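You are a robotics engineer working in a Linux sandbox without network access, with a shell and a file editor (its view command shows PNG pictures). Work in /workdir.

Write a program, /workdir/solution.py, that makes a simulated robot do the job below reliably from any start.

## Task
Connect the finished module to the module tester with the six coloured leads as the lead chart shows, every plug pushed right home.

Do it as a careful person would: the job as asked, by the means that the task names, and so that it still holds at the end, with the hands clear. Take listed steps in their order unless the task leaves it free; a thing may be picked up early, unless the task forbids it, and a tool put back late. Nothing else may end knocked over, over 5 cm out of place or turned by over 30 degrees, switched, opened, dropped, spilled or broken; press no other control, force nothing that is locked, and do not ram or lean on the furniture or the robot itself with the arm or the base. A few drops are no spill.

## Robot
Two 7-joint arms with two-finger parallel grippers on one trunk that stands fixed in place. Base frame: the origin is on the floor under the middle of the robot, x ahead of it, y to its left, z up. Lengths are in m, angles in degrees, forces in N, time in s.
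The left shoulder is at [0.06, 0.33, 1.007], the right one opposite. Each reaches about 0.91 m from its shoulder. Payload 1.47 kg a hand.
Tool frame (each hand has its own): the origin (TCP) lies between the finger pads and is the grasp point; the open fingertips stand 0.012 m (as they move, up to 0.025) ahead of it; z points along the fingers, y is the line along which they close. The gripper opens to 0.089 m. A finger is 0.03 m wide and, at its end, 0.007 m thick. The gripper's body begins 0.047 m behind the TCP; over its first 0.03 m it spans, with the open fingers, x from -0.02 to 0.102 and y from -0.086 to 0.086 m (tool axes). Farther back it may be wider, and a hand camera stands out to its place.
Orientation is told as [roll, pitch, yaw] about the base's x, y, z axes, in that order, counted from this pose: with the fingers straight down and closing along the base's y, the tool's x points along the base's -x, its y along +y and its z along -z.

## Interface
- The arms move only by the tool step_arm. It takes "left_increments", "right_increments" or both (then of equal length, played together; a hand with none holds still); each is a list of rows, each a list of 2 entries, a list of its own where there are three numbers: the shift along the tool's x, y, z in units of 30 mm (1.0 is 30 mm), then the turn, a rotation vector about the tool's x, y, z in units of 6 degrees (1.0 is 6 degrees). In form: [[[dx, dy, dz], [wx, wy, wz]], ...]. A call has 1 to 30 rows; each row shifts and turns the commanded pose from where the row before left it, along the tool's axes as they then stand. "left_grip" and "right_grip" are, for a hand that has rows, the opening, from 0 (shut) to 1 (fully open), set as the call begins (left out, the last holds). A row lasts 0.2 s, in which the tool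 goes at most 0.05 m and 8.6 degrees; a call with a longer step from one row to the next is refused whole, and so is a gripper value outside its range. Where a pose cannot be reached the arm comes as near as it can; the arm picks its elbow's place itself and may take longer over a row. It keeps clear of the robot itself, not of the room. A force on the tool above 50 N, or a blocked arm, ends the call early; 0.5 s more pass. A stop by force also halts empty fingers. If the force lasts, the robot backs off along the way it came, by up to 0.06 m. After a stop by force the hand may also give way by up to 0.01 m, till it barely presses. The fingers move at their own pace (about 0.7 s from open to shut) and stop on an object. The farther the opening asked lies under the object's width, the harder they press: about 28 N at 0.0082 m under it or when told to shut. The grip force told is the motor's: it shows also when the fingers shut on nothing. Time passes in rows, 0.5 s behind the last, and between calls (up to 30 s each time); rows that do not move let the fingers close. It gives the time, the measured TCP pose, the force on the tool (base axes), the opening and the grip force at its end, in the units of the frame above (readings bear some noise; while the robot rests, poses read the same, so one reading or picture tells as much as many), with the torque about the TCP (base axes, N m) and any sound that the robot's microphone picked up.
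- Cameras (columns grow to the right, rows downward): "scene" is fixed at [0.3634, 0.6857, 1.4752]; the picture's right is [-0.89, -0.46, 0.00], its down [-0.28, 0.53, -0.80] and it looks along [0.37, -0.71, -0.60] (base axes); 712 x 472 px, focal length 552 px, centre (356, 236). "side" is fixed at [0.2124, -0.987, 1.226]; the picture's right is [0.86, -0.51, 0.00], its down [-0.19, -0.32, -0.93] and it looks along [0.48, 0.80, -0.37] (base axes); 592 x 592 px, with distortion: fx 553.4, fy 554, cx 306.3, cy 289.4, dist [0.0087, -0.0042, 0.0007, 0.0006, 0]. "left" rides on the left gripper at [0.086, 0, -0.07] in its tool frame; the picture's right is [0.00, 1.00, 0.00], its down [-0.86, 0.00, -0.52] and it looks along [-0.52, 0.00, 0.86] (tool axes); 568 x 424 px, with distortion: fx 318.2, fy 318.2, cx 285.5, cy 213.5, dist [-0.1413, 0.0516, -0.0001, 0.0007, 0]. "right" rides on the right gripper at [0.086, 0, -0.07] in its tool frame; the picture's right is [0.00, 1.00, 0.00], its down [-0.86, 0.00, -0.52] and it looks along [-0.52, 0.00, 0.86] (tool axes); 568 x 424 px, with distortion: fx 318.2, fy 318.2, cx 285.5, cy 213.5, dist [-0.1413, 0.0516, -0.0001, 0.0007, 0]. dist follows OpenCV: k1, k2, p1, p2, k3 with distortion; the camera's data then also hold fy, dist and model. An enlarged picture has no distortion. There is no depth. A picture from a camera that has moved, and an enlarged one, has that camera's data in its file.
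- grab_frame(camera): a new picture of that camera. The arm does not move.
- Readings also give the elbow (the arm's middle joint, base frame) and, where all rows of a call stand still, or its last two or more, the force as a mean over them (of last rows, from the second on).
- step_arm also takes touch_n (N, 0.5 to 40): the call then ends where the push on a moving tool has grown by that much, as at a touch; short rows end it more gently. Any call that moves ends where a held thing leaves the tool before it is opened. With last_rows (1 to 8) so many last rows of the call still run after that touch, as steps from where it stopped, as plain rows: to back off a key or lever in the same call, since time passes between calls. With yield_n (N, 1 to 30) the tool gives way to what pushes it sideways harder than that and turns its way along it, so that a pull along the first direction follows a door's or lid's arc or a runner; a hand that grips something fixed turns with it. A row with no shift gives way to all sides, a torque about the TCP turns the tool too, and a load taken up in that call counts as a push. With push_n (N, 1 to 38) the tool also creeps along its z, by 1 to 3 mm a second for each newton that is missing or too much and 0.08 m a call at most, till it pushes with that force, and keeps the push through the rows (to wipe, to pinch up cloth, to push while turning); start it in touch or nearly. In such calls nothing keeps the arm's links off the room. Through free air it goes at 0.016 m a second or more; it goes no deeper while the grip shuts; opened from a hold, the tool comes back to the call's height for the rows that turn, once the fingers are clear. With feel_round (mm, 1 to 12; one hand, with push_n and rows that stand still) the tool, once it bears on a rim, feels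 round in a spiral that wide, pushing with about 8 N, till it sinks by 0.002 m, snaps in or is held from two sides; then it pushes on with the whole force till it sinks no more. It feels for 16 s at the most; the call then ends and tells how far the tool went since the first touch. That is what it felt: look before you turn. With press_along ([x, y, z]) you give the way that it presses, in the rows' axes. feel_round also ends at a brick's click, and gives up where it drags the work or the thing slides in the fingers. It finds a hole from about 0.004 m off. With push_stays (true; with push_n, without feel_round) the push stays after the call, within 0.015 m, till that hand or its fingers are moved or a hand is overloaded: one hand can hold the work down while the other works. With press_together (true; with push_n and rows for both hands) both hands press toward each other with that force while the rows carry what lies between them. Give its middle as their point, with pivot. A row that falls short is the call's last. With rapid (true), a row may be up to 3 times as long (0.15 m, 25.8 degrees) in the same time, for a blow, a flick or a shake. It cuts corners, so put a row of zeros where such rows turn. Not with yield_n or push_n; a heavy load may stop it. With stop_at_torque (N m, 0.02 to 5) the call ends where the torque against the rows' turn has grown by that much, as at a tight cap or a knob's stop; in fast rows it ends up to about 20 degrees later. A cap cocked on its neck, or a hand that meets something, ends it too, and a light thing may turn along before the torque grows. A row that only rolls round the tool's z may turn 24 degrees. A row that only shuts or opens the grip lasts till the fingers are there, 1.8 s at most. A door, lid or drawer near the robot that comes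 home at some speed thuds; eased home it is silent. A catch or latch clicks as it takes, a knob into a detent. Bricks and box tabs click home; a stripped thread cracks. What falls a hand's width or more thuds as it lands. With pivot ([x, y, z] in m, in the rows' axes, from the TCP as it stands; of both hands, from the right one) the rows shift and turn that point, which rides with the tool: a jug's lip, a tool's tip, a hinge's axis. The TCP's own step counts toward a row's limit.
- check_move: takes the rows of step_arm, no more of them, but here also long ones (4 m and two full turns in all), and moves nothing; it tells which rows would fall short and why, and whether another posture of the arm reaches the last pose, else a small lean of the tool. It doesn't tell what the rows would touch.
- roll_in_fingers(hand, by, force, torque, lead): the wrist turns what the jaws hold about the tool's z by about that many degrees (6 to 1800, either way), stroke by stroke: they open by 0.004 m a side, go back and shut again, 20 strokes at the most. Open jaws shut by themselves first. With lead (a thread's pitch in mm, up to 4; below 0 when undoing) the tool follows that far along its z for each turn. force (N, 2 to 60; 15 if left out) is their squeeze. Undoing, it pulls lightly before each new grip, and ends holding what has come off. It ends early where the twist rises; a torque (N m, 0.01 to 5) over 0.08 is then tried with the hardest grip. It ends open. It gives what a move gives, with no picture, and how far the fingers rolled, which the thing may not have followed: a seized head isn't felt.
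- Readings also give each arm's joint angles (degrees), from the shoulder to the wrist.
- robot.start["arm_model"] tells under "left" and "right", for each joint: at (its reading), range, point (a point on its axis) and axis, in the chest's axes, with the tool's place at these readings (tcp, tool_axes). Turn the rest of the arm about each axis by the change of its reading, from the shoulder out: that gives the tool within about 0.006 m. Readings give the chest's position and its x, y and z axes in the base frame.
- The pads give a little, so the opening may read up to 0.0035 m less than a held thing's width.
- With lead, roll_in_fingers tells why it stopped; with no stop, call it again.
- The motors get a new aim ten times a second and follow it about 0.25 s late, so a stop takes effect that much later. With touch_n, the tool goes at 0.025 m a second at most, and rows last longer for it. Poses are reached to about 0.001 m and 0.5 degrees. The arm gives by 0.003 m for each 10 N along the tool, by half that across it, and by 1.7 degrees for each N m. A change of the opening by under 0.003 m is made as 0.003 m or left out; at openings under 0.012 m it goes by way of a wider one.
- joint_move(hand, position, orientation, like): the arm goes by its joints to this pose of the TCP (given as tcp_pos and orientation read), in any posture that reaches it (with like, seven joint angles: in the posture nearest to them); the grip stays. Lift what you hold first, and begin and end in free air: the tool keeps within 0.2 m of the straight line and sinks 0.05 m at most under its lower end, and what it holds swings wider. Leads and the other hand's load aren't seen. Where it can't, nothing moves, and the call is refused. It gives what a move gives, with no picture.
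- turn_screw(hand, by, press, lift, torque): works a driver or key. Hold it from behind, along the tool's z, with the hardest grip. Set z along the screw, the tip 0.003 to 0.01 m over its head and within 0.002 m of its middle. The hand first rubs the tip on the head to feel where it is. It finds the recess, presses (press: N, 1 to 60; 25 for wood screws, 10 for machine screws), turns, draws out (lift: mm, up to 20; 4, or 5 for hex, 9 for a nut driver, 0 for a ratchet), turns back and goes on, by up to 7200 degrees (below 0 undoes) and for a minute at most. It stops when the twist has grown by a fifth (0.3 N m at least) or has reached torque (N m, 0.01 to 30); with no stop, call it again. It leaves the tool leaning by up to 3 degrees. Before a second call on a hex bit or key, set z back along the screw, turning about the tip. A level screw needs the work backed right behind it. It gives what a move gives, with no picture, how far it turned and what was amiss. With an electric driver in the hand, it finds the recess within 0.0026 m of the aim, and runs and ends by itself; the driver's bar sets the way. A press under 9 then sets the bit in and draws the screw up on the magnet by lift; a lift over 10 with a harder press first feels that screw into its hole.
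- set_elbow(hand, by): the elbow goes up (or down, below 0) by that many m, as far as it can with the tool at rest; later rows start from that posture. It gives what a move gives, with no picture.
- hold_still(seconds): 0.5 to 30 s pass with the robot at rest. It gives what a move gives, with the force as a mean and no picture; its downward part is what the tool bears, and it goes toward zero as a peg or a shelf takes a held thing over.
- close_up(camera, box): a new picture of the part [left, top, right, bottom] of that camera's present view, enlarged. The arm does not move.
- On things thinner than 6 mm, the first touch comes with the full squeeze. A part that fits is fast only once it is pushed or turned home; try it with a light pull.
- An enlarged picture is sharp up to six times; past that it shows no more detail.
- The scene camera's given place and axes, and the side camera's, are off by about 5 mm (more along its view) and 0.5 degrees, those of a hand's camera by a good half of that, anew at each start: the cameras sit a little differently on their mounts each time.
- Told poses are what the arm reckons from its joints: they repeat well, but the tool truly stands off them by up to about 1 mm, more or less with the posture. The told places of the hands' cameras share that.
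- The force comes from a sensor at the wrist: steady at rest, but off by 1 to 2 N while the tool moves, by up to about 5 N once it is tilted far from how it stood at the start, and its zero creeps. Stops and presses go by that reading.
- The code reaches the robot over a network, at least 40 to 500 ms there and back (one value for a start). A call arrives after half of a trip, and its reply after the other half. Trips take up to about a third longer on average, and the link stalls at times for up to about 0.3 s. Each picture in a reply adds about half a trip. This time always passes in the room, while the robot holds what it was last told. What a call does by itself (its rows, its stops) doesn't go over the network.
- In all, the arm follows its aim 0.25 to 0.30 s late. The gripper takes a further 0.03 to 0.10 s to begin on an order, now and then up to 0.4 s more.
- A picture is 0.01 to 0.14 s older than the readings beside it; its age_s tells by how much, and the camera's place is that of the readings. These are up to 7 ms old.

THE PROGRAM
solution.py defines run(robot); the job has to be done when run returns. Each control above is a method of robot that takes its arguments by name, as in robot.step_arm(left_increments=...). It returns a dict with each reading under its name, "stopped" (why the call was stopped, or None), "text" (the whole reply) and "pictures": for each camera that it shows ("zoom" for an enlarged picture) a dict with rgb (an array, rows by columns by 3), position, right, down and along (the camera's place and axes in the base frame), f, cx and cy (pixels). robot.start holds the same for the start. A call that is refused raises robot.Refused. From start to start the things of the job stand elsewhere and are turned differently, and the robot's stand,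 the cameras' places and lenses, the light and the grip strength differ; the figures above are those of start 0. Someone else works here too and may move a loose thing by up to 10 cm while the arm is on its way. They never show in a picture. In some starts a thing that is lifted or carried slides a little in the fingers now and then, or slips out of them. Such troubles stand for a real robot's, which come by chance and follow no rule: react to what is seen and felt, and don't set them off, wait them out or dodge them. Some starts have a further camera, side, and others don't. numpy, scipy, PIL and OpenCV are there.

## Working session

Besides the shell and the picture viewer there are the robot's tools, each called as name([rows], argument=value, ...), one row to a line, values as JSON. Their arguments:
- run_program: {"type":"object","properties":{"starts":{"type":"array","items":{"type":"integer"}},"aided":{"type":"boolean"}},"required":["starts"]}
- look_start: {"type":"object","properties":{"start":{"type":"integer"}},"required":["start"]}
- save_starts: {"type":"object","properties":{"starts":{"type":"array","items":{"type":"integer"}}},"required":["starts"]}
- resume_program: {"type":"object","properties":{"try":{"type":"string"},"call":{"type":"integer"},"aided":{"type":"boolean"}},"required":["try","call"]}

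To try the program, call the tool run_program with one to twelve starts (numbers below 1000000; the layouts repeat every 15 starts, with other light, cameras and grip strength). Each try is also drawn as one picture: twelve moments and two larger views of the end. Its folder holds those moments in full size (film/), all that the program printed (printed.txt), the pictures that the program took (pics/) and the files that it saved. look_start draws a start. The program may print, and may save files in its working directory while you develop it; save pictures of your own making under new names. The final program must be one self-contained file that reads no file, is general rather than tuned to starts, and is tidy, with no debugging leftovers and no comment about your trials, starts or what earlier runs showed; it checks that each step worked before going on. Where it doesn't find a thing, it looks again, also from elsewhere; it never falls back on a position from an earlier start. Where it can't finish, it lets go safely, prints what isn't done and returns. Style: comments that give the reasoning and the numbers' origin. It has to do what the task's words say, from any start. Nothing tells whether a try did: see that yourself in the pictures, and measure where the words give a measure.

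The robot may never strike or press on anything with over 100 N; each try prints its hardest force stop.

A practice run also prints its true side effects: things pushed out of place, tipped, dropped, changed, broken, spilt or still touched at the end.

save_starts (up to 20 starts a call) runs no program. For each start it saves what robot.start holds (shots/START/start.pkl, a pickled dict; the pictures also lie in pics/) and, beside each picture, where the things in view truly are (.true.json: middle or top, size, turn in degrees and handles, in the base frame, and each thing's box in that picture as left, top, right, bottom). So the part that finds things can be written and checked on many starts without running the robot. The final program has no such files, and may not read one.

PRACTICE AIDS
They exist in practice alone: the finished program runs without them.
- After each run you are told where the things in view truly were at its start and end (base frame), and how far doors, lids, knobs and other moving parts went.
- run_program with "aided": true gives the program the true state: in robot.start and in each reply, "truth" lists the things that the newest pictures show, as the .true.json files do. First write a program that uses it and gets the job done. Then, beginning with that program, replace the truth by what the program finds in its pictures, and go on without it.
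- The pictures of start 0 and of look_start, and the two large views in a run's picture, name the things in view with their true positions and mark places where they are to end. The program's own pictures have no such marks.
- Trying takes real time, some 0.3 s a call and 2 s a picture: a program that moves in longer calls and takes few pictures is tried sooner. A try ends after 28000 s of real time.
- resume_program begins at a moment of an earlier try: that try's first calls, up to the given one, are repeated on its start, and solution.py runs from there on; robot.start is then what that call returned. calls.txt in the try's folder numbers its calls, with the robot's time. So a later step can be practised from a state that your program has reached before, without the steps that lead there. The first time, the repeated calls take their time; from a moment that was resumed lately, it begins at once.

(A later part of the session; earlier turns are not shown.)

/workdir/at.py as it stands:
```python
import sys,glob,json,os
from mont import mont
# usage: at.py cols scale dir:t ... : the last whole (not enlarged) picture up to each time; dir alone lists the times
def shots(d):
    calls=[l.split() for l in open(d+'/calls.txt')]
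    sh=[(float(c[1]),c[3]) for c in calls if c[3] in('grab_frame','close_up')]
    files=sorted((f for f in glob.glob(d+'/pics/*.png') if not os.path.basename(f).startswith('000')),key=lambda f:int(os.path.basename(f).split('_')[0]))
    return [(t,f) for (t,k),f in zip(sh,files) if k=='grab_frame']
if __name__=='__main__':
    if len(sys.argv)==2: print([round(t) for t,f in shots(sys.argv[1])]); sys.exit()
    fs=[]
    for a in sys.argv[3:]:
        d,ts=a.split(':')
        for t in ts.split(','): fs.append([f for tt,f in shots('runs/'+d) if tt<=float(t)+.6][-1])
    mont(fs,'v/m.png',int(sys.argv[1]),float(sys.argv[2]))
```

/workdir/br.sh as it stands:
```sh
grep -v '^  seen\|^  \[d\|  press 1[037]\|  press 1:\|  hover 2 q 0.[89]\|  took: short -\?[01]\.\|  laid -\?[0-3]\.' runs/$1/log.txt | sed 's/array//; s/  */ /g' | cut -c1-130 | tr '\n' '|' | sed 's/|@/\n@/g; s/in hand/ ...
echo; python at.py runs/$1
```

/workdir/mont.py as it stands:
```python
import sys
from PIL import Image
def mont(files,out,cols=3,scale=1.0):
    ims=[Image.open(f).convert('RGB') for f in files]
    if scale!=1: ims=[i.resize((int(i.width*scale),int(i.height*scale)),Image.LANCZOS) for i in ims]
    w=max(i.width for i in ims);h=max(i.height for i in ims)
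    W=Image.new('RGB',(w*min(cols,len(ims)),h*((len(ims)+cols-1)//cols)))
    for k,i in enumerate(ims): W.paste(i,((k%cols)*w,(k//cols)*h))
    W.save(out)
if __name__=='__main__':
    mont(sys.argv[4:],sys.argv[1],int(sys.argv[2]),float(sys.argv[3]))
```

View /workdir/v/m.png

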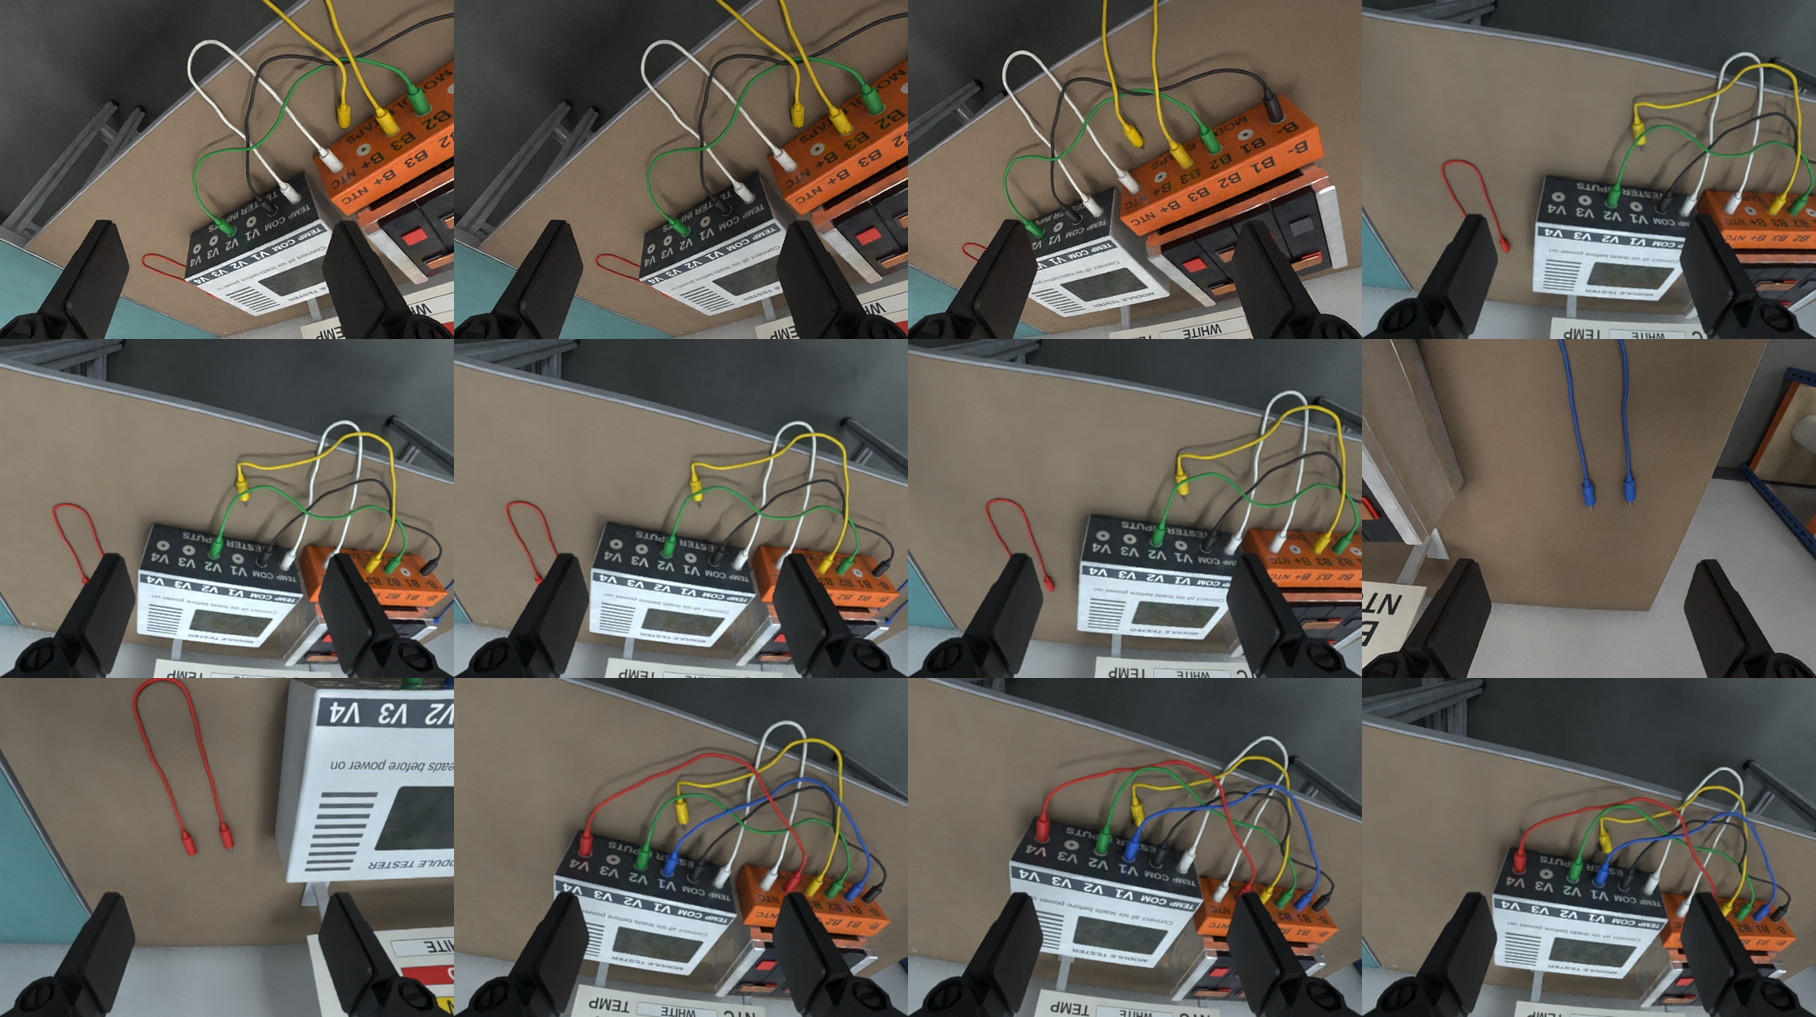

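```bash
cd /workdir && sh br.sh 025_start15 | cut -c1-330 | sed 's/| hand \[[^|]*|/|/; s/| socket [^|]*|/|/; s/ felt: short[^|]*|//' 
```

```text
 crossing black {'blue': 0, 'green': 0, 'yellow': 0, 'red': 0}| crossing white {'blue': 0, 'green': 253, 'yellow': 0, 'red': 0}
@88s green [ 0.045 -0.34 ] -15 -> (([ 0.15 , -0.328]), 0) right body back -20 0
@0s order ['white', 'black', 'green', 'yellow', 'blue', 'red']
@214s black [-0.047 0.03 ] -116 -> (([-0.069, 0.189]), 19) right body back -10 -20| hover 1 q 0.64 moved [-7.699 0.331 1.968] 0 rise 12.1 z 9.6 | laid 5.6 True
@267s black [-0.064 0.18 ] 16 -> module left rear fwd 4 0| took: short 4.0 0.0149| seat black gap -0.34 q 0.82 fill 0.95 
@331s black [-0.117 0.064] -85 -> (([-0.071, 0.126]), -14) right body back -10 0| hover 2 q 0.76 moved [-1.293 -0.74 -0.926] -2 rise -1.6 z 6.6 
@384s white [-0.102 -0.088] 94 -> (([-0.066, -0.028]), 9) right body back -10 0
@432s white [-0.064 -0.026] 11 -> module right rear fwd 4 0| seat white gap -0.86 q 0.76 fill 1.0 
@494s white [-0.04 -0.083] -6 -> tester right rear fwd 4 0| seat white gap -1.07 q 0.66 fill 1.0 
@555s black [-0.063 0.128] -57 -> tester right rear fwd 4 0| seat black gap -0.43 q 0.72 fill 0.97 
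@628s green [ 0.152 -0.329] 2 -> (([-0.073, 0.091]), 24) right body back -20 0
@705s green [-0.074 0.096] 25 -> module left rear fwd 4 0| seat green gap -0.34 q 0.87 fill 1.0 
@766s green [-0.071 -0.136] -54 -> tester right rear fwd 4 0| seat green gap -1.06 q 0.75 fill 1.0 
@825s yellow [0.048 0.316] -2 -> (([-0.055, 0.07 ]), -24) left rear fwd 4 0
@878s yellow [-0.017 0.363] 43 -> module left rear fwd 4 0| press 20: [-6.581 -0.183 21.516] heard None [-18.327 0.153 0.3 ]| seat yellow gap 3.54 q 0.9 fill 1.0 | NOTE box module [0.074 0.138 0. ] 0.0| seat yel
@1203s yellow [-0.016 0.115] -3 -> (([0.09 , 0.328]), 0) left rear fwd 4 0| NOTE heard pop 1221.9| NOTE box module [-0.064 0.109 0. ] 0.0| NOTE box tester [0.054 0.05 0. ] 0.0| cannot left False 4 0 -35| cannot left False 10 0 -35| cannot left False 16 0 -35
@1312s yellow [0.097 0.324] -35 -> (([-0.053, 0.084]), -24) left body back -20 0
@1374s yellow [0.144 0.386] 46 -> module left rear fwd 16 -7| seat yellow gap 7.45 q 0.48 fill 0.41 | NOTE box module [0.22 0.216 0. ] 0.0| missed: short -0.8 0.0| TROUBLE the yellow plug was not gripped c
@1525s yellow [-0.045 0.096] 36 -> (([-0.081, -0.189]), -24) right cone back -10 0| took: short 5.2 0.0029
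@1582s yellow [-0.089 -0.141] 25 -> tester right rear fwd 4 0| seat yellow gap -1.51 q 0.77 fill 0.99 
@1645s blue [0.151 0.335] -46 -> (([-0.088, 0.084]), -24) left body back -30 0
@1708s blue [0.04 0.339] 31 -> module left rear fwd 4 0| seat blue gap -0.07 q 0.77 fill 1.0 
@1776s blue [-0.081 0.085] -22 -> tester right rear fwd 4 0| press 20: [-5.961 -0.715 18.525] heard snap [-20.198 -0.759 1.6 ]| seat blue gap -0.64 q 0.73 fill 1.0 
@1847s red [ 0.166 -0.422] 0 -> (([-0.055, -0.007]), 24) right body back -30 26| TROUBLE the red plug needs another grip| TROUBLE no plug of the red lead can be taken
@1874s red [ 0.165 -0.422] 0 -> (([-0.055, -0.007]), 24) right body back -50 23| TROUBLE the red plug needs another grip| TROUBLE no plug of the red lead can be taken
@1906s red [ 0.166 -0.422] 0 -> (([-0.055, -0.007]), 24) right body back -50 26| TROUBLE the red plug needs another grip| TROUBLE no plug of the red lead can be taken
@1933s red [ 0.165 -0.422] 0 -> (([-0.055, -0.007]), 24) right body back -50 26
@2006s red [-0.011 -0.312] -49 -> tester right rear fwd 4 0| seat red gap -1.18 q 0.74 fill 1.0 
@2075s red [-0.064 0.006] 49 -> module left rear fwd 4 -7| seat red gap -0.41 q 0.84 fill 1.0 
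@0s inspect| NOTE box module [ 0.091 -0.085 0. ] 0.0| seat white gap -1.6 q 0.71 fill 1.0 | seat red gap -0.3 q 0.85 fill 1.0 | seat yellow gap 12.47 q 0.24 fill 0.0 | NOTE box module [0.128 0.205 0. ] 0.0| TROUBLE the yellow plug is not in the module| seat green gap -0.45 q 0.85 fill 1.0 | seat blue gap -0.1 q 0.75 fill 1.0 | s
@2195s yellow [-0.091 0.076] 92 -> module left rear fwd 4 0| hover 2 q 0.44 moved [-8.452 3.679 10.703] -6 rise -11.8 z 17.8 | TROUBLE the yellow plug is not where it was seen
@2209s yellow [-0.095 0.103] 91 -> module left rear fwd 4 0| took: short 2.1 0.0151| NOTE carry [ 0.59 -0.045 0.772 87.515 -2.8 -0.3 ] [-0.6, 3.7, 3.5] stopped in row 2 (left hand): the force on the tool changed by| NOTE lay: bears 2.6| laid 12.8 True| TROUBLE the yellow plug did not get there| NOTE box module [0.028 0.016 0. ] 
@2270s yellow [-0.087 0.085] 83 -> (([-0.055, 0.014]), 24) left rear fwd 10 -7| NOTE carry [ 0.596 -0.064 0.773 79.795 1.3 -0.2 ] [0.6, 2.8, 2.0] stopped in row 2 (left hand): the force on the tool changed by | NOTE lay: bears 5.3| laid 15.4 True| TROUBLE the yellow plug did not get there| NOTE box module [0.36 0.059 0. ] 0.0| N
@2325s yellow [-0.086 0.065] 89 -> (([-0.055, 0. ]), 24) right body back -20 7| NOTE carry [ 0.595 -0.067 0.776 -99.038 -5.5 0.398] [-0.4, 2.9, 0.2] stopped in row 1 (right hand): the force on the tool changed| NOTE lay: bears 12.0| laid 23.3 True| TROUBLE the yellow plug did not get there| NOTE box module [ 0.326 -0.019 0. ] 0.
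@2387s yellow [-0.091 0.063] 92 -> (([-0.088, 0.112]), 24) left body fwd 10 0| hover 2 q 0.79 moved [-0.871 2.628 3.314] -7 rise -15.2 z 10.8 | took: short 3.9 0.0151| NOTE carry [ 0.592 -0.074 0.775 84.983 -4.8 0.199] [0.6, 3.0, 1.8] stopped in row 1 (left hand): the force on the tool changed by| NOTE lay: bears 2.5| TROUBLE th
@2441s yellow [-0.094 0.06 ] 93 -> (([-0.051, 0.119]), 24) left rear fwd 16 -7| hover 2 q 0.79 moved [-1.067 2.325 2.855] -6 rise -13.6 z 10.3 
@2488s yellow [-0.049 0.124] 53 -> (([-0.086, 0.119]), 24) right body back -10 7| hover 2 q 0.67 moved [-3.792 0.7 0.586] 0 rise -5.1 z 8.0 | missed: short 4.9 0.0| TROUBLE the yellow plug was not gripped cleanly
@2510s yellow [-0.052 0.121] 53 -> module right rear fwd 4 -7| press 20: [-4.465 -0.962 18.116] heard None [-18.648 -1.564 1.4 ]| seat yellow gap -0.2 q 0.94 fill 1.0 
@0s inspect| NOTE box module [ 0.231 -0.066 0. ] 0.0| seat white gap -1.66 q 0.73 fill 1.0 | seat red gap -0.19 q 0.82 fill 1.0 | seat yellow gap -0.93 q 0.79 fill 1.0 | seat green gap 0.45 q 0.89 fill 1.0 | seat blue gap -0.1 q 0.73 fill 1.0 | seat black gap -0.18 q 0.84 fill 0.96 | NOTE box tester [0.098 0.142 0. ] 0.0| seat r
[8, 10, 12, 15, 17, 20, 21, 31, 33, 36, 38, 41, 43, 45, 54, 64, 67, 78, 82, 85, 88, 178, 188, 191, 201, 205, 208, 214, 267, 328, 331, 382, 384, 432, 494, 555, 623, 628, 699, 766, 822, 825, 878, 967, 1001, 1003, 1006, 1018, 1020, 1030, 1033, 1037, 1040, 1042, 1050, 1053, 1060, 1062, 1068, 1070, 1073, 1084, 1087, 1097, 1100, 1104,
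```

```bash
cd /workdir && sh br.sh 025_start38 | cut -c1-260 | sed 's/| hand \[[^|]*|/|/; s/| socket [^|]*|/|/; s/ felt: short[^|]*|//' | awk 'length<3000' | cut -c1-230 | head -90
```

```text
 crossing black {'blue': 0, 'green': 0, 'yellow': 341, 'red': 0}| crossing white {'blue': 0, 'green': 0, 'yellow': 0, 'red': 0}
@95s yellow [0.03 0.339] 6 -> (([0.147, 0.374]), 0) left body back -20 0
@0s order ['white', 'black', 'green', 'yellow', 'blue', 'red']
@228s black [-0.062 0.085] -72 -> (([-0.078, 0.189]), 15) left body back -40 0| took: short 3.2 0.0148| cannot left False 4 0 104| cannot left False 10 0 104
@292s white [-0.091 -0.101] 104 -> (([-0.079, -0.021]), 9) right body back -10 0
@337s white [-0.079 -0.019] 13 -> module left rear fwd 4 0| seat white gap -0.03 q 0.74 fill 0.99 
@420s white [-0.03 -0.076] 4 -> tester left rear fwd 4 0| seat white gap 0.96 q 0.68 fill 0.98 
@480s black [-0.081 0.191] 10 -> module left rear fwd 4 0| seat black gap 0.17 q 0.84 fill 0.85 
@546s black [-0.126 0.111] -77 -> tester right rear fwd 4 7| seat black gap -1.09 q 0.72 fill 1.0 
@619s green [ 0.237 -0.287] 10 -> (([-0.077, -0.119]), 24) right body back -50 -20
@695s green [ 0.079 -0.304] -10 -> (([-0.059, -0.231]), -15) right body back -10 -12
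@757s green [-0.058 -0.234] -8 -> tester right rear fwd 4 0| seat green gap -1.66 q 0.74 fill 1.0 
@834s green [-0.076 -0.119] 15 -> module left rear fwd 4 0| seat green gap -0.38 q 0.81 fill 0.99 
@922s yellow [0.145 0.375] 1 -> (([-0.056, 0.07 ]), -24) left rear fwd 16 0
@984s yellow [0.052 0.383] 56 -> module left rear fwd 4 0| seat yellow gap -0.14 q 0.84 fill 1.0 
@1068s yellow [-0.068 0.113] 40 -> tester right rear fwd 10 7| missed: short 9.4 0.0205| TROUBLE the yellow plug was not gripped cleanly
@1087s yellow [-0.069 0.112] 38 -> tester right rear fwd 16 7| missed: short 9.3 0.0205| TROUBLE the yellow plug was not gripped cleanly
@1113s yellow [-0.07 0.111] 38 -> (([-0.076, -0.189]), -24) left rear fwd 4 0| missed: short 12.7 0.0202| TROUBLE the yellow plug was not gripped cleanly
@1134s yellow [-0.072 0.111] 36 -> (([-0.076, -0.189]), -24) left rear fwd 4 0| missed: short 10.7 0.0202| TROUBLE the yellow plug was not gripped cleanly
@1158s yellow [-0.074 0.108] 33 -> (([-0.076, -0.189]), -24) left body back -10 -7| hover 2 q 0.65 moved [-3.058 -1.541 0.401] -1 rise -0.2 z 8.3 | missed: short 9.3 0.0202| TROUBLE the yellow plug was not gripped cleanly
@1193s yellow [-0.075 0.106] 32 -> (([-0.076, -0.189]), -24) left body fwd 0 0| missed: short 11.6 0.0205| TROUBLE the yellow plug was not gripped cleanly
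@1216s yellow [-0.076 0.108] 33 -> (([-0.076, -0.189]), -24) left body back -10 0| missed: short 11.3 0.0202| TROUBLE the yellow plug was not gripped cleanly
@1250s yellow [-0.076 0.106] 33 -> (([-0.076, -0.189]), -24) left body fwd 0 0| missed: short 11.7 0.0205| TROUBLE the yellow plug was not gripped cleanly
@1272s yellow [-0.078 0.106] 32 -> (([-0.076, -0.189]), -24) left cone back -10 0| hover 2 q 0.78 moved [-0.025 -2.359 -0.09 ] -1 rise -4.0 z 8.0 | laid 4.9 True
@1335s yellow [-0.076 -0.181] -30 -> tester right rear fwd 4 0| seat yellow gap -1.8 q 0.76 fill 1.0 
@1403s blue [-0.013 0.407] 21 -> (([-0.056, 0.07 ]), -24) left rear fwd 10 0
@1460s blue [-0.077 0.395] 61 -> module left rear fwd 4 0| seat blue gap -0.17 q 0.8 fill 1.0 
@1536s blue [-0.057 0.077] -14 -> tester right rear fwd 4 7| TROUBLE the blue plug needs another grip
@1555s blue [-0.055 0.076] -14 -> (([-0.042, -0.119]), -24) left cone fwd 0 0| laid 4.2 True
@1603s blue [-0.042 -0.125] -44 -> tester right rear fwd 4 7| seat blue gap -1.03 q 0.77 fill 1.0 
@1669s red [ 0.025 -0.399] 31 -> (([-0.091, -0.014]), 24) right body back 0 0| laid 5.5 True
@1732s red [-0.021 -0.309] -46 -> tester right rear fwd 4 7| seat red gap -1.04 q 0.79 fill 1.0 
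@1795s red [-0.085 -0.019] 47 -> module left rear fwd 4 0| hover 2 q 0.44 moved [-3.865 5.216 4.521] 5 rise -13.2 z 12.2 | TROUBLE the red plug is not where it was seen
@1808s red [-0.085 -0.018] 47 -> module left rear fwd 4 0| hover 2 q 0.45 moved [-4.145 4.552 5.196] 5 rise -12.9 z 12.9 | TROUBLE the red plug is not where it was seen
@1824s red [-0.085 -0.018] 47 -> (([-0.057, 0.077]), 24) left rear fwd 10 0| hover 2 q 0.42 moved [4.276 3.902 2.09 ] -1 rise 7.4 z 9.8 | TROUBLE the red plug is not where it was seen
@1840s red [-0.085 -0.018] 46 -> (([-0.057, 0.077]), 24) left rear fwd 10 0| hover 2 q 0.44 moved [2.625 5.045 4.822] 5 rise 13.9 z 12.5 | TROUBLE the red plug is not where it was seen
@1856s red [-0.085 -0.018] 46 -> (([-0.067, 0.077]), 24) left body back -10 0| hover 2 q 0.34 moved [-8.518 14.61 11.015] 7 rise -5.5 z 18.8 | TROUBLE the red plug is not where it was seen
@1884s red [-0.085 -0.019] 47 -> (([-0.067, 0.077]), 24) left body fwd 10 0| hover 2 q 0.45 moved [-4.093 5.112 4.855] 5 rise -12.6 z 12.6 | TROUBLE the red plug is not where it was seen
@1900s red [-0.085 -0.018] 46 -> (([-0.067, 0.077]), 24) left body back -10 0| hover 2 q 0.33 moved [-7.976 14.878 10.958] 7 rise -5.2 z 18.8 | TROUBLE the red plug is not where it was seen
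@1927s red [-0.085 -0.019] 47 -> (([-0.067, 0.077]), 24) left body fwd 10 0| hover 2 q 0.43 moved [-4.076 4.957 5.216] 5 rise -14.2 z 13.0 | TROUBLE the red plug is not where it was seen
@1943s red [-0.085 -0.018] 47 -> (([-0.057, 0.077]), 24) left cone back 0 0| hover 2 q 0.33 moved [-6.51 15.606 13.419] 6 rise 0.1 z 21.2 | TROUBLE the red plug is not where it was seen
@1972s red [-0.085 -0.018] 47 -> (([-0.057, 0.077]), 24) left cone fwd 0 0| hover 2 q 0.4 moved [4.746 3.336 1.709] -1 rise 5.2 z 9.5 | TROUBLE the red plug is not where it was seen
@1988s red [-0.085 -0.018] 46 -> (([-0.057, 0.077]), 24) left cone back 0 0| hover 2 q 0.39 moved [-5.224 15.164 13.257] 9 rise -6.9 z 21.0 | TROUBLE the red plug is not where it was seen
@2015s red [-0.085 -0.019] 46 -> (([-0.057, 0.077]), 24) left cone fwd 0 0| hover 2 q 0.44 moved [-3.69 4.607 4.229] 7 rise -15.7 z 12.0 | TROUBLE the red plug is not where it was seen| TROUBLE no plug of the red lead can be taken
@2034s red [-0.085 -0.018] 47 -> module left rear fwd 4 0| hover 2 q 0.45 moved [-4.009 4.937 5.586] 5 rise -12.3 z 13.3 | TROUBLE the red plug is not where it was seen
@2048s red [-0.085 -0.018] 47 -> module left rear fwd 4 0| hover 2 q 0.43 moved [5.95 3.496 1.181] -2 rise 4.4 z 9.1 | TROUBLE the red plug is not where it was seen
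@2064s red [-0.085 -0.018] 46 -> (([-0.057, 0.077]), 24) left rear fwd 10 0| hover 2 q 0.44 moved [5.305 3.977 2.81 ] -1 rise 5.5 z 10.4 | TROUBLE the red plug is not where it was seen
@2080s red [-0.085 -0.019] 45 -> (([-0.057, 0.077]), 24) left rear fwd 10 0| hover 2 q 0.42 moved [4.572 3.639 1.992] 0 rise 6.0 z 9.6 | TROUBLE the red plug is not where it was seen
@2096s red [-0.085 -0.018] 46 -> (([-0.067, 0.077]), 24) left body back -10 0| hover 2 q 0.35 moved [-6.821 15.078 13.541] 10 rise -11.0 z 21.3 | TROUBLE the red plug is not where it was seen
@2124s red [-0.085 -0.018] 47 -> (([-0.067, 0.077]), 24) left body fwd 10 0| hover 2 q 0.4 moved [-0.084 6.253 7.482] -7 rise -14.1 z 15.2 | TROUBLE the red plug is not where it was seen
@2140s red [-0.085 -0.018] 47 -> (([-0.067, 0.077]), 24) left body back -10 0| hover 2 q 0.36 moved [-6.31 14.965 14.167] 8 rise -11.2 z 21.9 | TROUBLE the red plug is not where it was seen
@2168s red [-0.085 -0.018] 46 -> (([-0.067, 0.077]), 24) left body fwd 10 0| hover 2 q 0.43 moved [-3.906 4.257 4.865] 5 rise -11.7 z 12.6 | TROUBLE the red plug is not where it was seen
@2184s red [-0.085 -0.018] 46 -> (([-0.057, 0.077]), 24) left cone back 0 0| hover 2 q 0.36 moved [-6.943 15.084 14.42 ] 8 rise 0.4 z 22.2 | TROUBLE the red plug is not where it was seen
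@2212s red [-0.085 -0.018] 46 -> (([-0.057, 0.077]), 24) left cone fwd 0 0| hover 2 q 0.44 moved [-3.657 4.284 4.603] 6 rise -14.6 z 12.3 | TROUBLE the red plug is not where it was seen
@2228s red [-0.085 -0.018] 47 -> (([-0.057, 0.077]), 24) left cone back 0 0| hover 2 q 0.36 moved [-5.637 15.545 14.385] 6 rise 0.4 z 22.2 | TROUBLE the red plug is not where it was seen
@2256s red [-0.085 -0.018] 47 -> (([-0.057, 0.077]), 24) left cone fwd 0 0| hover 2 q 0.42 moved [-3.793 4.61 4.305] 5 rise -15.3 z 12.1 | TROUBLE the red plug is not where it was seen
@0s inspect| NOTE box module [0.41 0.139 0. ] 0.0| seat white gap -0.25 q 0.72 fill 0.99 | seat red gap -0.91 q 0.27 fill 0.0 | NOTE box module [ 0.117 -0.11 0. ] 0.0| TROUBLE the red plug is not in the module| seat yellow gap 0.7
@2337s red [-0.084 0.003] 48 -> module left rear fwd 4 0| hover 2 q 0.36 moved [2.053 1.93 2.396] -2 rise 3.1 z 9.9 | TROUBLE the red plug is not where it was seen
@2350s red [-0.085 -0.019] 47 -> module left rear fwd 4 0| hover 2 q 0.46 moved [-4.02 5.521 5.085] 5 rise -13.6 z 12.8 | TROUBLE the red plug is not where it was seen
@2366s red [-0.085 -0.018] 47 -> (([-0.057, 0.077]), 24) left rear fwd 10 0| hover 2 q 0.43 moved [5.18 4.072 1.595] -2 rise 6.5 z 9.3 | TROUBLE the red plug is not where it was seen
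@2383s red [-0.085 -0.018] 46 -> (([-0.057, 0.077]), 24) left rear fwd 10 0| hover 2 q 0.42 moved [-3.708 4.025 4.867] 5 rise -14.1 z 12.6 | TROUBLE the red plug is not where it was seen
@2400s red [-0.085 -0.018] 47 -> (([-0.067, 0.077]), 24) left body back -10 0| hover 2 q 0.34 moved [-7.507 13.954 10.684] 7 rise -7.0 z 18.4 | TROUBLE the red plug is not where it was seen
@2429s red [-0.085 -0.018] 48 -> (([-0.067, 0.077]), 24) left body fwd 10 0| hover 2 q 0.46 moved [-3.962 4.917 4.856] 5 rise -12.8 z 12.6 | TROUBLE the red plug is not where it was seen
@2446s red [-0.086 -0.018] 46 -> (([-0.067, 0.077]), 24) left body back -10 0| hover 2 q 0.37 moved [-5.72 14.237 14.675] 10 rise -15.3 z 22.4 | TROUBLE the red plug is not where it was seen
@2475s red [-0.085 -0.018] 47 -> (([-0.067, 0.077]), 24) left body fwd 10 0| hover 2 q 0.44 moved [-3.87 4.875 4.481] 5 rise -12.5 z 12.3 | TROUBLE the red plug is not where it was seen
@2492s red [-0.086 -0.018] 46 -> (([-0.057, 0.077]), 24) left cone back 0 0| hover 2 q 0.37 moved [-5.937 14.304 12.627] 7 rise -5.0 z 20.4 | TROUBLE the red plug is not where it was seen
@2521s red [-0.085 -0.018] 46 -> (([-0.057, 0.077]), 24) left cone fwd 0 0| hover 2 q 0.44 moved [-3.288 3.83 4.568] 6 rise -13.9 z 12.3 | TROUBLE the red plug is not where it was seen
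@2538s red [-0.085 -0.018] 46 -> (([-0.057, 0.077]), 24) left cone back 0 0| hover 2 q 0.44 moved [-5.516 14.188 12.874] 10 rise -21.7 z 20.6 | TROUBLE the red plug is not where it was seen
@2566s red [-0.085 -0.018] 46 -> (([-0.057, 0.077]), 24) left cone fwd 0 0| hover 2 q 0.44 moved [-3.821 4.288 4.836] 5 rise -13.9 z 12.6 | TROUBLE the red plug is not where it was seen| TROUBLE no plug of the red lead can be take
@2587s red [-0.085 -0.018] 47 -> module left rear fwd 4 0| hover 2 q 0.48 moved [-4.015 4.472 5.074] 5 rise -12.8 z 12.8 | TROUBLE the red plug is not where it was seen
@2601s red [-0.085 -0.018] 47 -> module left rear fwd 4 0| hover 2 q 0.48 moved [5.776 3.888 1.846] -1 rise 6.6 z 9.7 | TROUBLE the red plug is not where it was seen
@2618s red [-0.085 -0.018] 48 -> (([-0.057, 0.077]), 24) left rear fwd 10 0| hover 2 q 0.41 moved [4.255 3.71 2.307] -2 rise 6.3 z 10.2 | TROUBLE the red plug is not where it was seen
@2635s red [-0.085 -0.018] 47 -> (([-0.057, 0.077]), 24) left rear fwd 10 0| hover 2 q 0.41 moved [4.501 3.738 1.975] -1 rise 7.2 z 9.7 | TROUBLE the red plug is not where it was seen
@2652s red [-0.085 -0.018] 46 -> (([-0.067, 0.077]), 24) left body back -10 0| hover 2 q 0.37 moved [-8.092 14.773 12.054] 7 rise -1.6 z 19.8 | TROUBLE the red plug is not where it was seen
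@2681s red [-0.085 -0.018] 47 -> (([-0.067, 0.077]), 24) left body fwd 10 0| hover 2 q 0.45 moved [-3.726 4.966 4.872] 5 rise -13.1 z 12.6 | TROUBLE the red plug is not where it was seen
@2697s red [-0.085 -0.018] 47 -> (([-0.067, 0.077]), 24) left body back -10 0| hover 2 q 0.35 moved [-7.381 14.321 11.104] 6 rise -5.6 z 18.9 | TROUBLE the red plug is not where it was seen
@2726s red [-0.085 -0.018] 46 -> (([-0.067, 0.077]), 24) left body fwd 10 0| hover 2 q 0.42 moved [-3.783 4.429 4.65 ] 5 rise -12.8 z 12.3 | TROUBLE the red plug is not where it was seen
@2743s red [-0.085 -0.018] 46 -> (([-0.057, 0.077]), 24) left cone back 0 0| hover 2 q 0.38 moved [-4.425 14.245 13.737] 9 rise -17.3 z 21.5 | TROUBLE the red plug is not where it was seen
@2772s red [-0.085 -0.018] 47 -> (([-0.057, 0.077]), 24) left cone fwd 0 0| hover 2 q 0.42 moved [4.527 4.019 1.888] -2 rise 4.7 z 9.6 | TROUBLE the red plug is not where it was seen
@2789s red [-0.086 -0.018] 47 -> (([-0.057, 0.077]), 24) left cone back 0 0| hover 2 q 0.35 moved [-6.575 14.447 13.031] 7 rise -0.6 z 20.8 | TROUBLE the red plug is not where it was seen
@2818s red [-0.085 -0.018] 46 -> (([-0.057, 0.077]), 24) left cone fwd 0 0| hover 2 q 0.42 moved [-3.388 3.821 4.232] 5 rise -14.3 z 12.0 | TROUBLE the red plug is not where it was seen| TROUBLE no plug of the red lead can be take
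@2848s red [-0.085 -0.017] 46 -> (([ 0.107, -0.344]), 0) right body back -10 0| hover 2 q 0.36 moved [-7.817 12.24 11.57 ] 7 rise -7.7 z 19.3 
@2874s red [-0.088 -0.005] 53 -> module left rear fwd 4 0| hover 2 q 0.4 moved [6.307 3.73 9.732] -3 rise -9.5 z 17.0 | TROUBLE the red plug is not where it was seen
@2887s red [-0.085 -0.019] 47 -> module left rear fwd 4 0| hover 2 q 0.45 moved [-3.744 5.631 4.507] 5 rise -13.5 z 12.2 | TROUBLE the red plug is not where it was seen
@2904s red [-0.085 -0.018] 46 -> (([-0.057, 0.077]), 24) left rear fwd 10 0| hover 2 q 0.39 moved [4.895 4.459 2.98 ] -1 rise 6.4 z 10.6 | TROUBLE the red plug is not where it was seen
@2921s red [-0.086 -0.018] 46 -> (([-0.057, 0.077]), 24) left rear fwd 10 0| hover 2 q 0.45 moved [3.062 4.234 3.948] 6 rise 16.2 z 11.6 | TROUBLE the red plug is not where it was seen
@0s inspect| NOTE box module [0.409 0.345 0. ] 0.0| seat white gap -0.3 q 0.77 fill 0.99 | seat red gap -1.07 q 0.27 fill 0.0 | NOTE box module [0.101 0.284 0. ] 0.0| TROUBLE the red plug is not in the module| seat yellow gap 0.63
@3003s red [-0.085 0.002] 50 -> module left rear fwd 4 0| hover 2 q 0.42 moved [2.586 3.001 3.546] 0 rise 16.9 z 11.1 | TROUBLE the red plug is not where it was seen
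@3016s red [-0.085 -0.019] 45 -> module left rear fwd 4 0| hover 2 q 0.42 moved [5.656 4.813 2.227] 1 rise 5.8 z 9.8 | TROUBLE the red plug is not where it was seen
@3032s red [-0.085 -0.017] 47 -> (([-0.057, 0.077]), 24) left rear fwd 10 0| hover 2 q 0.4 moved [4.896 3.845 2.283] -1 rise 6.8 z 10.2 | TROUBLE the red plug is not where it was seen
```

```bash
cd /workdir && grep -A3 '^@1795s\|^@1856s\|^@3344s' runs/025_start38/log.txt | grep '\[d'; ls runs/025_start38/d0[5-7]*hover_red.jpg | head -8; python at.py runs/025_start38 | cut -c1-700; cat src/c_plugs.py
```

```text
  [d64]
  [d68]
  [d158]
runs/025_start38/d059_hover_red.jpg
runs/025_start38/d060_hover_red.jpg
runs/025_start38/d064_hover_red.jpg
runs/025_start38/d065_hover_red.jpg
runs/025_start38/d066_hover_red.jpg
runs/025_start38/d067_hover_red.jpg
runs/025_start38/d068_hover_red.jpg
runs/025_start38/d069_hover_red.jpg
[9, 11, 13, 16, 19, 21, 23, 30, 33, 35, 38, 41, 43, 45, 56, 59, 63, 68, 81, 84, 96, 188, 192, 195, 201, 213, 217, 228, 277, 281, 284, 337, 414, 480, 541, 615, 619, 691, 696, 758, 828, 918, 922, 984, 1061, 1107, 1135, 1158, 1193, 1216, 1250, 1272, 1335, 1400, 1403, 1460, 1529, 1549, 1604, 1665, 1669, 1732, 1795, 1808, 1822, 1824, 1838, 1840, 1854, 1856, 1881, 1884, 1897, 1900, 1925, 1928, 1941, 1944, 1969, 1972, 1985, 1988, 2013, 2016, 2029, 2032, 2035, 2048, 2061, 2064, 2077, 2080, 2093, 2096, 2121, 2124, 2138, 2140, 2166, 2168, 2182, 2185, 2210, 2212, 2226, 2228, 2254, 2256, 2276, 2291, 2308, 2327, 2329, 2350, 2363, 2366, 2380, 2383, 2397, 2400, 2426, 2430, 2444, 2447, 2472, 2476, 2489, 249


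# ---------------------------------------------------------------- seeing the plugs

# Tint (log red/green, log blue/green) of the leads, counted from the bench's brown so that a
# camera's colour cast drops out. Black and white share the tint of grey.
TINTS = {"blue": (-0.65, 0.79), "green": (-0.86, -0.35), "yellow": (0.03, -1.2), "red": (0.85, 0.12)}
GREY_TINT = (-0.14, 0.18)

# The plug's three convex parts, each as (place along the axis, radius): cone, body and pin.
PLUG_PARTS = (((-0.025, 0.0028), (-0.015, 0.0042)),
              ((-0.015, 0.0064), (-0.0141, 0.0074), (0.0145, 0.0074), (0.015, 0.0069)),
              ((0.015, 0.002), (0.028, 0.002), (0.030, 0.0014), (PIN_TIP, 0.0004)))


def ramp(value, low, high):
    return np.clip((value - low) / (high - low), 0, 1)


def tint_and_light(rgb):
    logs = np.log(rgb + 5)
    return logs[..., [0, 2]] - logs[..., 1:2], logs.mean(-1)


def colour_maps(view):
    """For the bench and for each lead colour, how much each pixel looks like it (0 to 1)."""
    tint, light = tint_and_light(cv2.GaussianBlur(view.rgb, (0, 0), 0.8))
    calm = tint_and_light(cv2.GaussianBlur(view.rgb, (0, 0), 1.5))[0] - view.bench_tint
    tint = tint - view.bench_tint
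    maps = {"bench": ramp(np.linalg.norm(calm, axis=-1), 0.15, 0.09)}
    for colour, own in TINTS.items():
        share = tint @ own / np.dot(own, own)
        aside = np.abs(tint @ (own[1], -own[0])) / np.dot(own, own)
        least = 0.4 if colour == "blue" else 0.25          # grey lies a quarter of the way to blue
        maps[colour] = ramp(share, least, least + 0.3) * ramp(aside / np.maximum(share, 0.01), 0.55, 0.35)
    # A shadow keeps the bench's tint, so it is not taken for black; light is judged against the bench nearby.
    weight = np.float32(maps["bench"]) + 1e-3
    size = (int(view.focal[0] / 5),) * 2                   # about 50 mm of the bench, enlarged or not
    lit, share = (cv2.blur(cv2.blur(image, size), size) for image in (weight * light, weight))
    light = light - lit / share
    grey = ramp(np.linalg.norm(calm - GREY_TINT, axis=-1), 0.20, 0.12)
    maps["black"] = grey * ramp(light, 0.1, -0.1)
    maps["white"] = grey * ramp(light, 0.1, 0.3)
    maps["dark"] = ramp(light, -0.35, -0.55)               # a black cord is too thin to show its tint from afar
    return {name: np.float32(image) for name, image in maps.items()}


class Plug:
    """A plug: the middle of its body, and the yaw and the rise (degrees) of the way its pin points."""

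    def __init__(self, colour, centre, yaw, rise=0.0):
        self.colour, self.centre, self.yaw, self.rise = colour, np.asarray(centre), yaw, rise
        self.axes = Rotation.from_euler("ZY", [yaw, -rise], degrees=True).as_matrix()
        self.along = self.axes[:, 0]
        self.tip = self.centre + PIN_TIP * self.along
        self.trust = 1.6         # what a plug that is clearly seen gets
        self.fresh = True        # nothing has been moved since it was seen

    def moved(self, by):
        """Shifted along, across and up its own axes, and turned in yaw and rise."""
        return Plug(self.colour, self.centre + self.axes @ by[:3], self.yaw + by[3], self.rise + by[4])

    def is_near(self, other, distance):
        return np.linalg.norm(self.centre - other.centre) < distance

    def place(self, points):
        return self.centre + points @ self.axes.T


def outline(view, plug):
    """Points on the plug's outline in this view (in the plug's axes), and their outward normals in pixels."""
    angles = np.linspace(0, 2 * np.pi, 32, endpoint=False)
    hulls = []
    for part in PLUG_PARTS:
        points = np.vstack([np.column_stack([np.full(32, s), r * np.cos(angles), r * np.sin(angles)])
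                            for s, r in part])
        pixels = np.float32(view.project(plug.place(points)))
        order = cv2.convexHull(pixels, returnPoints=False)[:, 0]
        hulls.append((points[order], pixels[order]))
    rim, normals, parts = [], [], []
    for part, (points, pixels) in enumerate(hulls):
        others = [other for _, other in hulls if other is not pixels]
        for a, b, p, q in zip(points, np.roll(points, -1, 0), pixels, np.roll(pixels, -1, 0)):
            normal = np.array([q[1] - p[1], p[0] - q[0]]) / np.linalg.norm(q - p)
            normal *= np.sign(normal @ (p - pixels.mean(0)))
            count = max(1, round(np.linalg.norm(b - a) / 0.0015))
            for share in (np.arange(count) + 0.5) / count:
                at = (p + share * (q - p)).tolist()
                if all(cv2.pointPolygonTest(other, at, True) < -2 for other in others):
                    rim.append(a + share * (b - a))
                    normals.append(normal)
                    parts.append(part)
    return np.array(rim), np.array(normals), np.array(parts)


def contrast(view, pixels, normals):
    """How much the colour changes across these pixels."""
    inside, outside = (view.sample(pixels + side * normals, view.soft) for side in (-2, 2))
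    return np.linalg.norm(inside - outside, axis=-1) / 2


def slide_plug(view, plug, alongs, acrosses):
    """Of all these shifts of the plug, the one whose outline meets most edges.

    The long sides look much the same at any shift, so the parts of the outline that face along
    the plug count most: the shoulders, the front and the pin's tip.
    """
    ahead = view.project(plug.tip) - view.project(plug.centre)
    shifts = np.array([(along, across, 0.0) for along in alongs for across in acrosses]) @ plug.axes.T
    rim, normals, _ = outline(view, plug)
    weights = np.abs(normals @ ahead) / np.linalg.norm(ahead) + 0.2
    pixels = view.project(plug.place(rim) + shifts[:, None])
    scores = np.sqrt(np.minimum(contrast(view, pixels, normals), 1.5)) @ weights
    return Plug(plug.colour, plug.centre + shifts[scores.argmax()], plug.yaw, plug.rise)


def find_edges(view, plug, span):
    """Seek the true edge within span (m) of each point of the plug's outline.

    A wide search follows the map of the plug's own colour, which other things' edges cannot
    mislead; the last, narrow one takes the sharpest change of any colour, and includes the pin.
    """
    rim, normals, parts = outline(view, plug)
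    scale = view.focal[0] / ((plug.centre - view.at) @ view.axes[:, 2])      # pixels a metre
    steps = np.linspace(-span, span, 41)
    pixels = view.project(plug.place(rim))
    lines = pixels[:, None] + steps[:, None] * scale * normals[:, None]
    if span > 0.0012:
        gap, own = max(0.0006 * scale, 1.0) * normals[:, None], view.colours[plug.colour]
        strength = (view.sample(lines - gap, own) - view.sample(lines + gap, own)) * (parts < 2)[:, None]
    else:
        strength = contrast(view, lines, normals[:, None])
    best = np.argmax(strength * (1 - 0.4 * (steps / span) ** 2), axis=1)
    each = np.arange(len(rim))
    weights = ramp(strength[each, best], 0.2, 0.6) * (best > 0) * (best < 40)
    return rim, normals / scale, lines[each, best], weights


def fit_plug(views, guess, spread, rough=True):
    """Fit the plug's outline to one or more pictures, from a rough guess or from within 1 mm.

    spread is how far off the guess may be: along, across, up (m), yaw and rise (degrees).
    Gives the plug and the share of its outline that lies on a true edge.
    """
    spread, change = np.array(spread), np.zeros(5)
    for span in (0.007, 0.005, 0.003, 0.002) * rough + (0.0009, 0.0009):
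        edges = [find_edges(view, guess.moved(change * spread), span) for view in views]
        weights = np.concatenate([each[3] for each in edges])

        def misses(x):
            plug = guess.moved(x * spread)
            return np.concatenate([((view.project(plug.place(rim)) - found) * normals).sum(1)
                                   for view, (rim, normals, found, _) in zip(views, edges)])

        def misfit(x):
            # Neighbouring points err together, hence the halved weight; stray edges count ever less.
            error = misses(x) / (span / 4)
            return np.r_[0.5 * weights * np.sign(error) * np.sqrt(np.log1p(error ** 2)), x]

        change = least_squares(misfit, change, max_nfev=12).x
    on_edge = (weights > 0.3) & (np.abs(misses(change)) < 0.0004)
    return guess.moved(change * spread), on_edge.mean()


def place_plug(views, expected, rough_plugs):
    """The best fit to close pictures, from several guesses: a cord may hold a plug's tail up or draw it down."""
    guesses = [p for p in rough_plugs if p.is_near(expected, 0.03)] or [expected]
    # A shiny pin and a cord can look alike, so where two looks disagree on the way round, try both.
    guesses += [Plug(p.colour, p.centre, p.yaw + 180) for p in guesses if p.along @ expected.along < 0]
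    fits = []
    for guess, (rise, raised) in product(guesses, ((0, 0), (-18, 0.005), (14, 0.002))):
        ray = (views[-1].at - guess.centre) / (views[-1].at - guess.centre)[2]
        guess = Plug(guess.colour, guess.centre + raised * ray, guess.yaw, rise)
        fits.append(fit_plug(views, guess, (0.005, 0.004, 0.002 * len(views), 10, 4 * len(views))))
    return max(fits, key=lambda fit: fit[1] - 0.002 * abs(fit[0].rise))


def place_held_plug(view, expected):
    """The best fit to a plug between the fingers, where it can only have slid or tipped.

    A plug that tips forward hides its pin and so fits rather well by chance: in doubt, not tipped.
    """
    fits = []
    for rise in range(-12, 13, 4):
        guess = slide_plug(view, expected.moved(np.array([0, 0, 0, 0, rise])),
                           np.arange(-0.008, 0.008, 0.0003), np.linspace(-0.0015, 0.0015, 7))
        fits.append(fit_plug([view], guess, (0.002, 0.0007, 0.001, 0.7, 3), rough=False))
    return max(fits, key=lambda fit: fit[1] - 0.012 * abs(fit[0].rise - expected.rise))


def filling(view, plug):
    """How much of the plug's body shows its colour."""
    along, across = np.meshgrid(np.linspace(-0.012, 0.012, 9), np.linspace(-0.004, 0.004, 5))
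    inside = np.stack([along, across, 0 * along], -1)
    return view.sample(view.project(plug.place(inside)), view.colours[plug.colour]).mean()


def patches(angle, *rectangles):
    """A kernel that averages over rectangles (from, to along; from, to across; mm) turned by angle."""
    x, y = np.mgrid[-46:47, -46:47]
    along, across = x * np.cos(angle) + y * np.sin(angle), y * np.cos(angle) - x * np.sin(angle)
    kernel = sum((a <= along) & (along <= b) & (c <= across) & (across <= d) for a, b, c, d in rectangles)
    return np.float32(kernel / kernel.sum())


class BenchMap:
    """A picture redrawn as the bench seen from above, at the height of middle."""

    def __init__(self, view, hidden, middle, half_size):
        steps = np.arange(-half_size, half_size, CELL)
        self.points = middle + np.stack([*np.meshgrid(steps, steps, indexing="ij"), np.zeros([len(steps)] * 2)], -1)
        pixels = view.project(self.points)
        # Beyond 60 degrees from straight down a plug is too far drawn out to be told by its shape.
        steep = np.linalg.norm(self.points - view.at, axis=-1) < 2 * (view.at[2] - middle[2])
        self.seen = view.sample(pixels, np.float32(~hidden)) * steep
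        # The grey floor and the bench's metal rim would pass for black and white: keep to the brown top.
        top = np.uint8(cv2.blur(view.sample(pixels, view.colours["bench"]) * self.seen, (9, 9)) > 0.8)
        if top.any():
            cv2.fillConvexPoly(top, cv2.convexHull(cv2.findNonZero(top)), 1)
        self.maps = {name: view.sample(pixels, image) * self.seen * (1 if name in TINTS or name == "bench" else top)
                     for name, image in view.colours.items()}

    def least_along(self, image, plug, first, last):
        """The least value of a map under a stretch of the plug's axis; 0 beyond the map's rim."""
        cells = (plug.centre + np.outer(np.linspace(first, last, 5), plug.along) - self.points[0, 0]) / CELL
        return cv2.remap(image, np.float32(cells[None, :, 1::-1]), None, cv2.INTER_NEAREST).min()

    def shows(self, plug, margin=0.0):
        """Whether the whole of the plug's place, and the start of its cord, is in view by such a margin."""
        inside = cv2.distanceTransform(np.pad(np.uint8(self.seen > 0.5), 1), cv2.DIST_L2, 3)[1:-1, 1:-1]
        return self.least_along(inside, plug, -0.035, 0.02) * CELL > margin

    def room_for(self, colour):
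        """A map of the distance to the nearest lead of another colour; 0 where the bench is not in view."""
        dark = self.maps["dark"] * (colour != "black") * (cv2.dilate(self.maps[colour], np.ones((5, 5))) < 0.4)
        others = np.uint8(np.max([dark, *(self.maps[other] for other in CHART if other != colour)], axis=0) > 0.4)
        others = cv2.morphologyEx(others, cv2.MORPH_OPEN, np.ones((2, 2), np.uint8))       # specks of grain
        return np.float32(cv2.distanceTransform(1 - others, cv2.DIST_L2, 3) * CELL * (self.seen > 0.5))

    def plugs(self, colour):
        """The plugs of one colour that lie here, each with its score; a clear one gets about 1.1.

        A plug is a patch of its colour as large as the body, with bench about it, that ends
        bluntly on the pin's side and runs on as a cord on the other.
        """
        own = self.maps[colour]
        solid = cv2.blur(own, (9, 9)) > 0.6                # cords are too thin to pass this
        cut = np.pad(np.stack([own, self.maps["bench"], self.seen]), ((0, 0), (46, 46), (46, 46)))
        solid &= cv2.blur(self.maps["bench"], (51, 51)) > 0.2
        rows, columns = np.nonzero(solid[::2, ::2])
        if len(rows) == 0:
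            return []
        windows = np.lib.stride_tricks.sliding_window_view(cut, (93, 93), (1, 2))
        scores = []
        for first in range(0, len(rows), 200):
            near = windows[:, 2 * rows[first:first + 200], 2 * columns[first:first + 200]].reshape(3, -1, 93 * 93)
            (body, left, right, nose, cord), (*_, bench), (shown, *_) = (
                np.moveaxis((layer @ kernels).reshape(len(layer), 36, -1), -1, 0)
                for layer, kernels in zip(near, (PLUG_KERNELS, BENCH_KERNELS, SEEN_KERNELS)))
            score = body - 0.3 * (left + right) - 0.7 * nose + 0.4 * np.minimum(cord, 0.4)
            scores.append(score * (body > 0.55) * (bench > 0.3) * (shown > 0.85))
        scores = np.vstack(scores)
        found = []
        for k in np.argsort(-scores.max(1)):
            centre = self.points[2 * rows[k], 2 * columns[k]]
            if scores[k].max() < 0.7:
                break
            if all(abs((centre - p.centre) @ p.axes[:, 1]) > 0.014 or abs((centre - p.centre) @ p.along) > 0.048
                   for _, p in found):
                found.append((scores[k].max(), Plug(colour, centre, wrap(10.0 * scores[k].argmax()))))
        return found

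    def crosses(self, colour, plugs):
        """The area (cells) of one lead's colour within the loop of another, which has not been moved yet.

        Such a loop reaches 0.22 m back from its two plugs.
        """
        corners = np.array([plug.centre - back * plug.along for plug in plugs for back in (0, 0.22)])
        loop = np.zeros(self.seen.shape, np.uint8)
        cv2.fillConvexPoly(loop, cv2.convexHull(np.int32((corners - self.points[0, 0])[:, 1::-1] / CELL)), 1)
        return int((cv2.dilate(loop, np.ones((9, 9), np.uint8)) & (self.maps[colour] > 0.4)).sum())

    def lies_over(self, upper, lower):
        """The area (cells) in which one lead's cord fills a gap in the other's."""
        top, under = (np.uint8(self.maps[colour] > 0.4) for colour in (upper, lower))
        bridged = cv2.morphologyEx(under, cv2.MORPH_CLOSE, np.uint8(disc(7, 7, 1) > 0.5))
        return int((bridged & top & ~under).sum())


def kernels(*zones):
    """For each of 36 yaws, one flat averaging kernel a zone."""
    return np.column_stack([patches(np.radians(10 * k), *zone).ravel() for k in range(36) for zone in zones])


PLUG_KERNELS = kernels([(-14, 14, -6, 6)], [(-14, 14, 11, 16)], [(-14, 14, -16, -11)],
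                       [(21, 30, -8, -4), (21, 30, 4, 8), (36, 44, -4, 4)], [(-44, -20, -4, 4)])
BENCH_KERNELS = kernels([(-25, 25, 12, 22), (-25, 25, -22, -12)])
SEEN_KERNELS = kernels([(-30, 25, -8, 8)])
```

```bash
cd /workdir && python mont.py v/m.png 3 1 runs/025_start38/d064_hover_red.jpg runs/025_start38/d068_hover_red.jpg runs/025_start38/d158_hover_red.jpg $(python - <<'E'
from at import shots
s=shots('runs/025_start38')
for t in (1795,1824,1061): print([f for tt,f in s if tt<=t+.6][-1])
E
)
```

```text
(no output)
```

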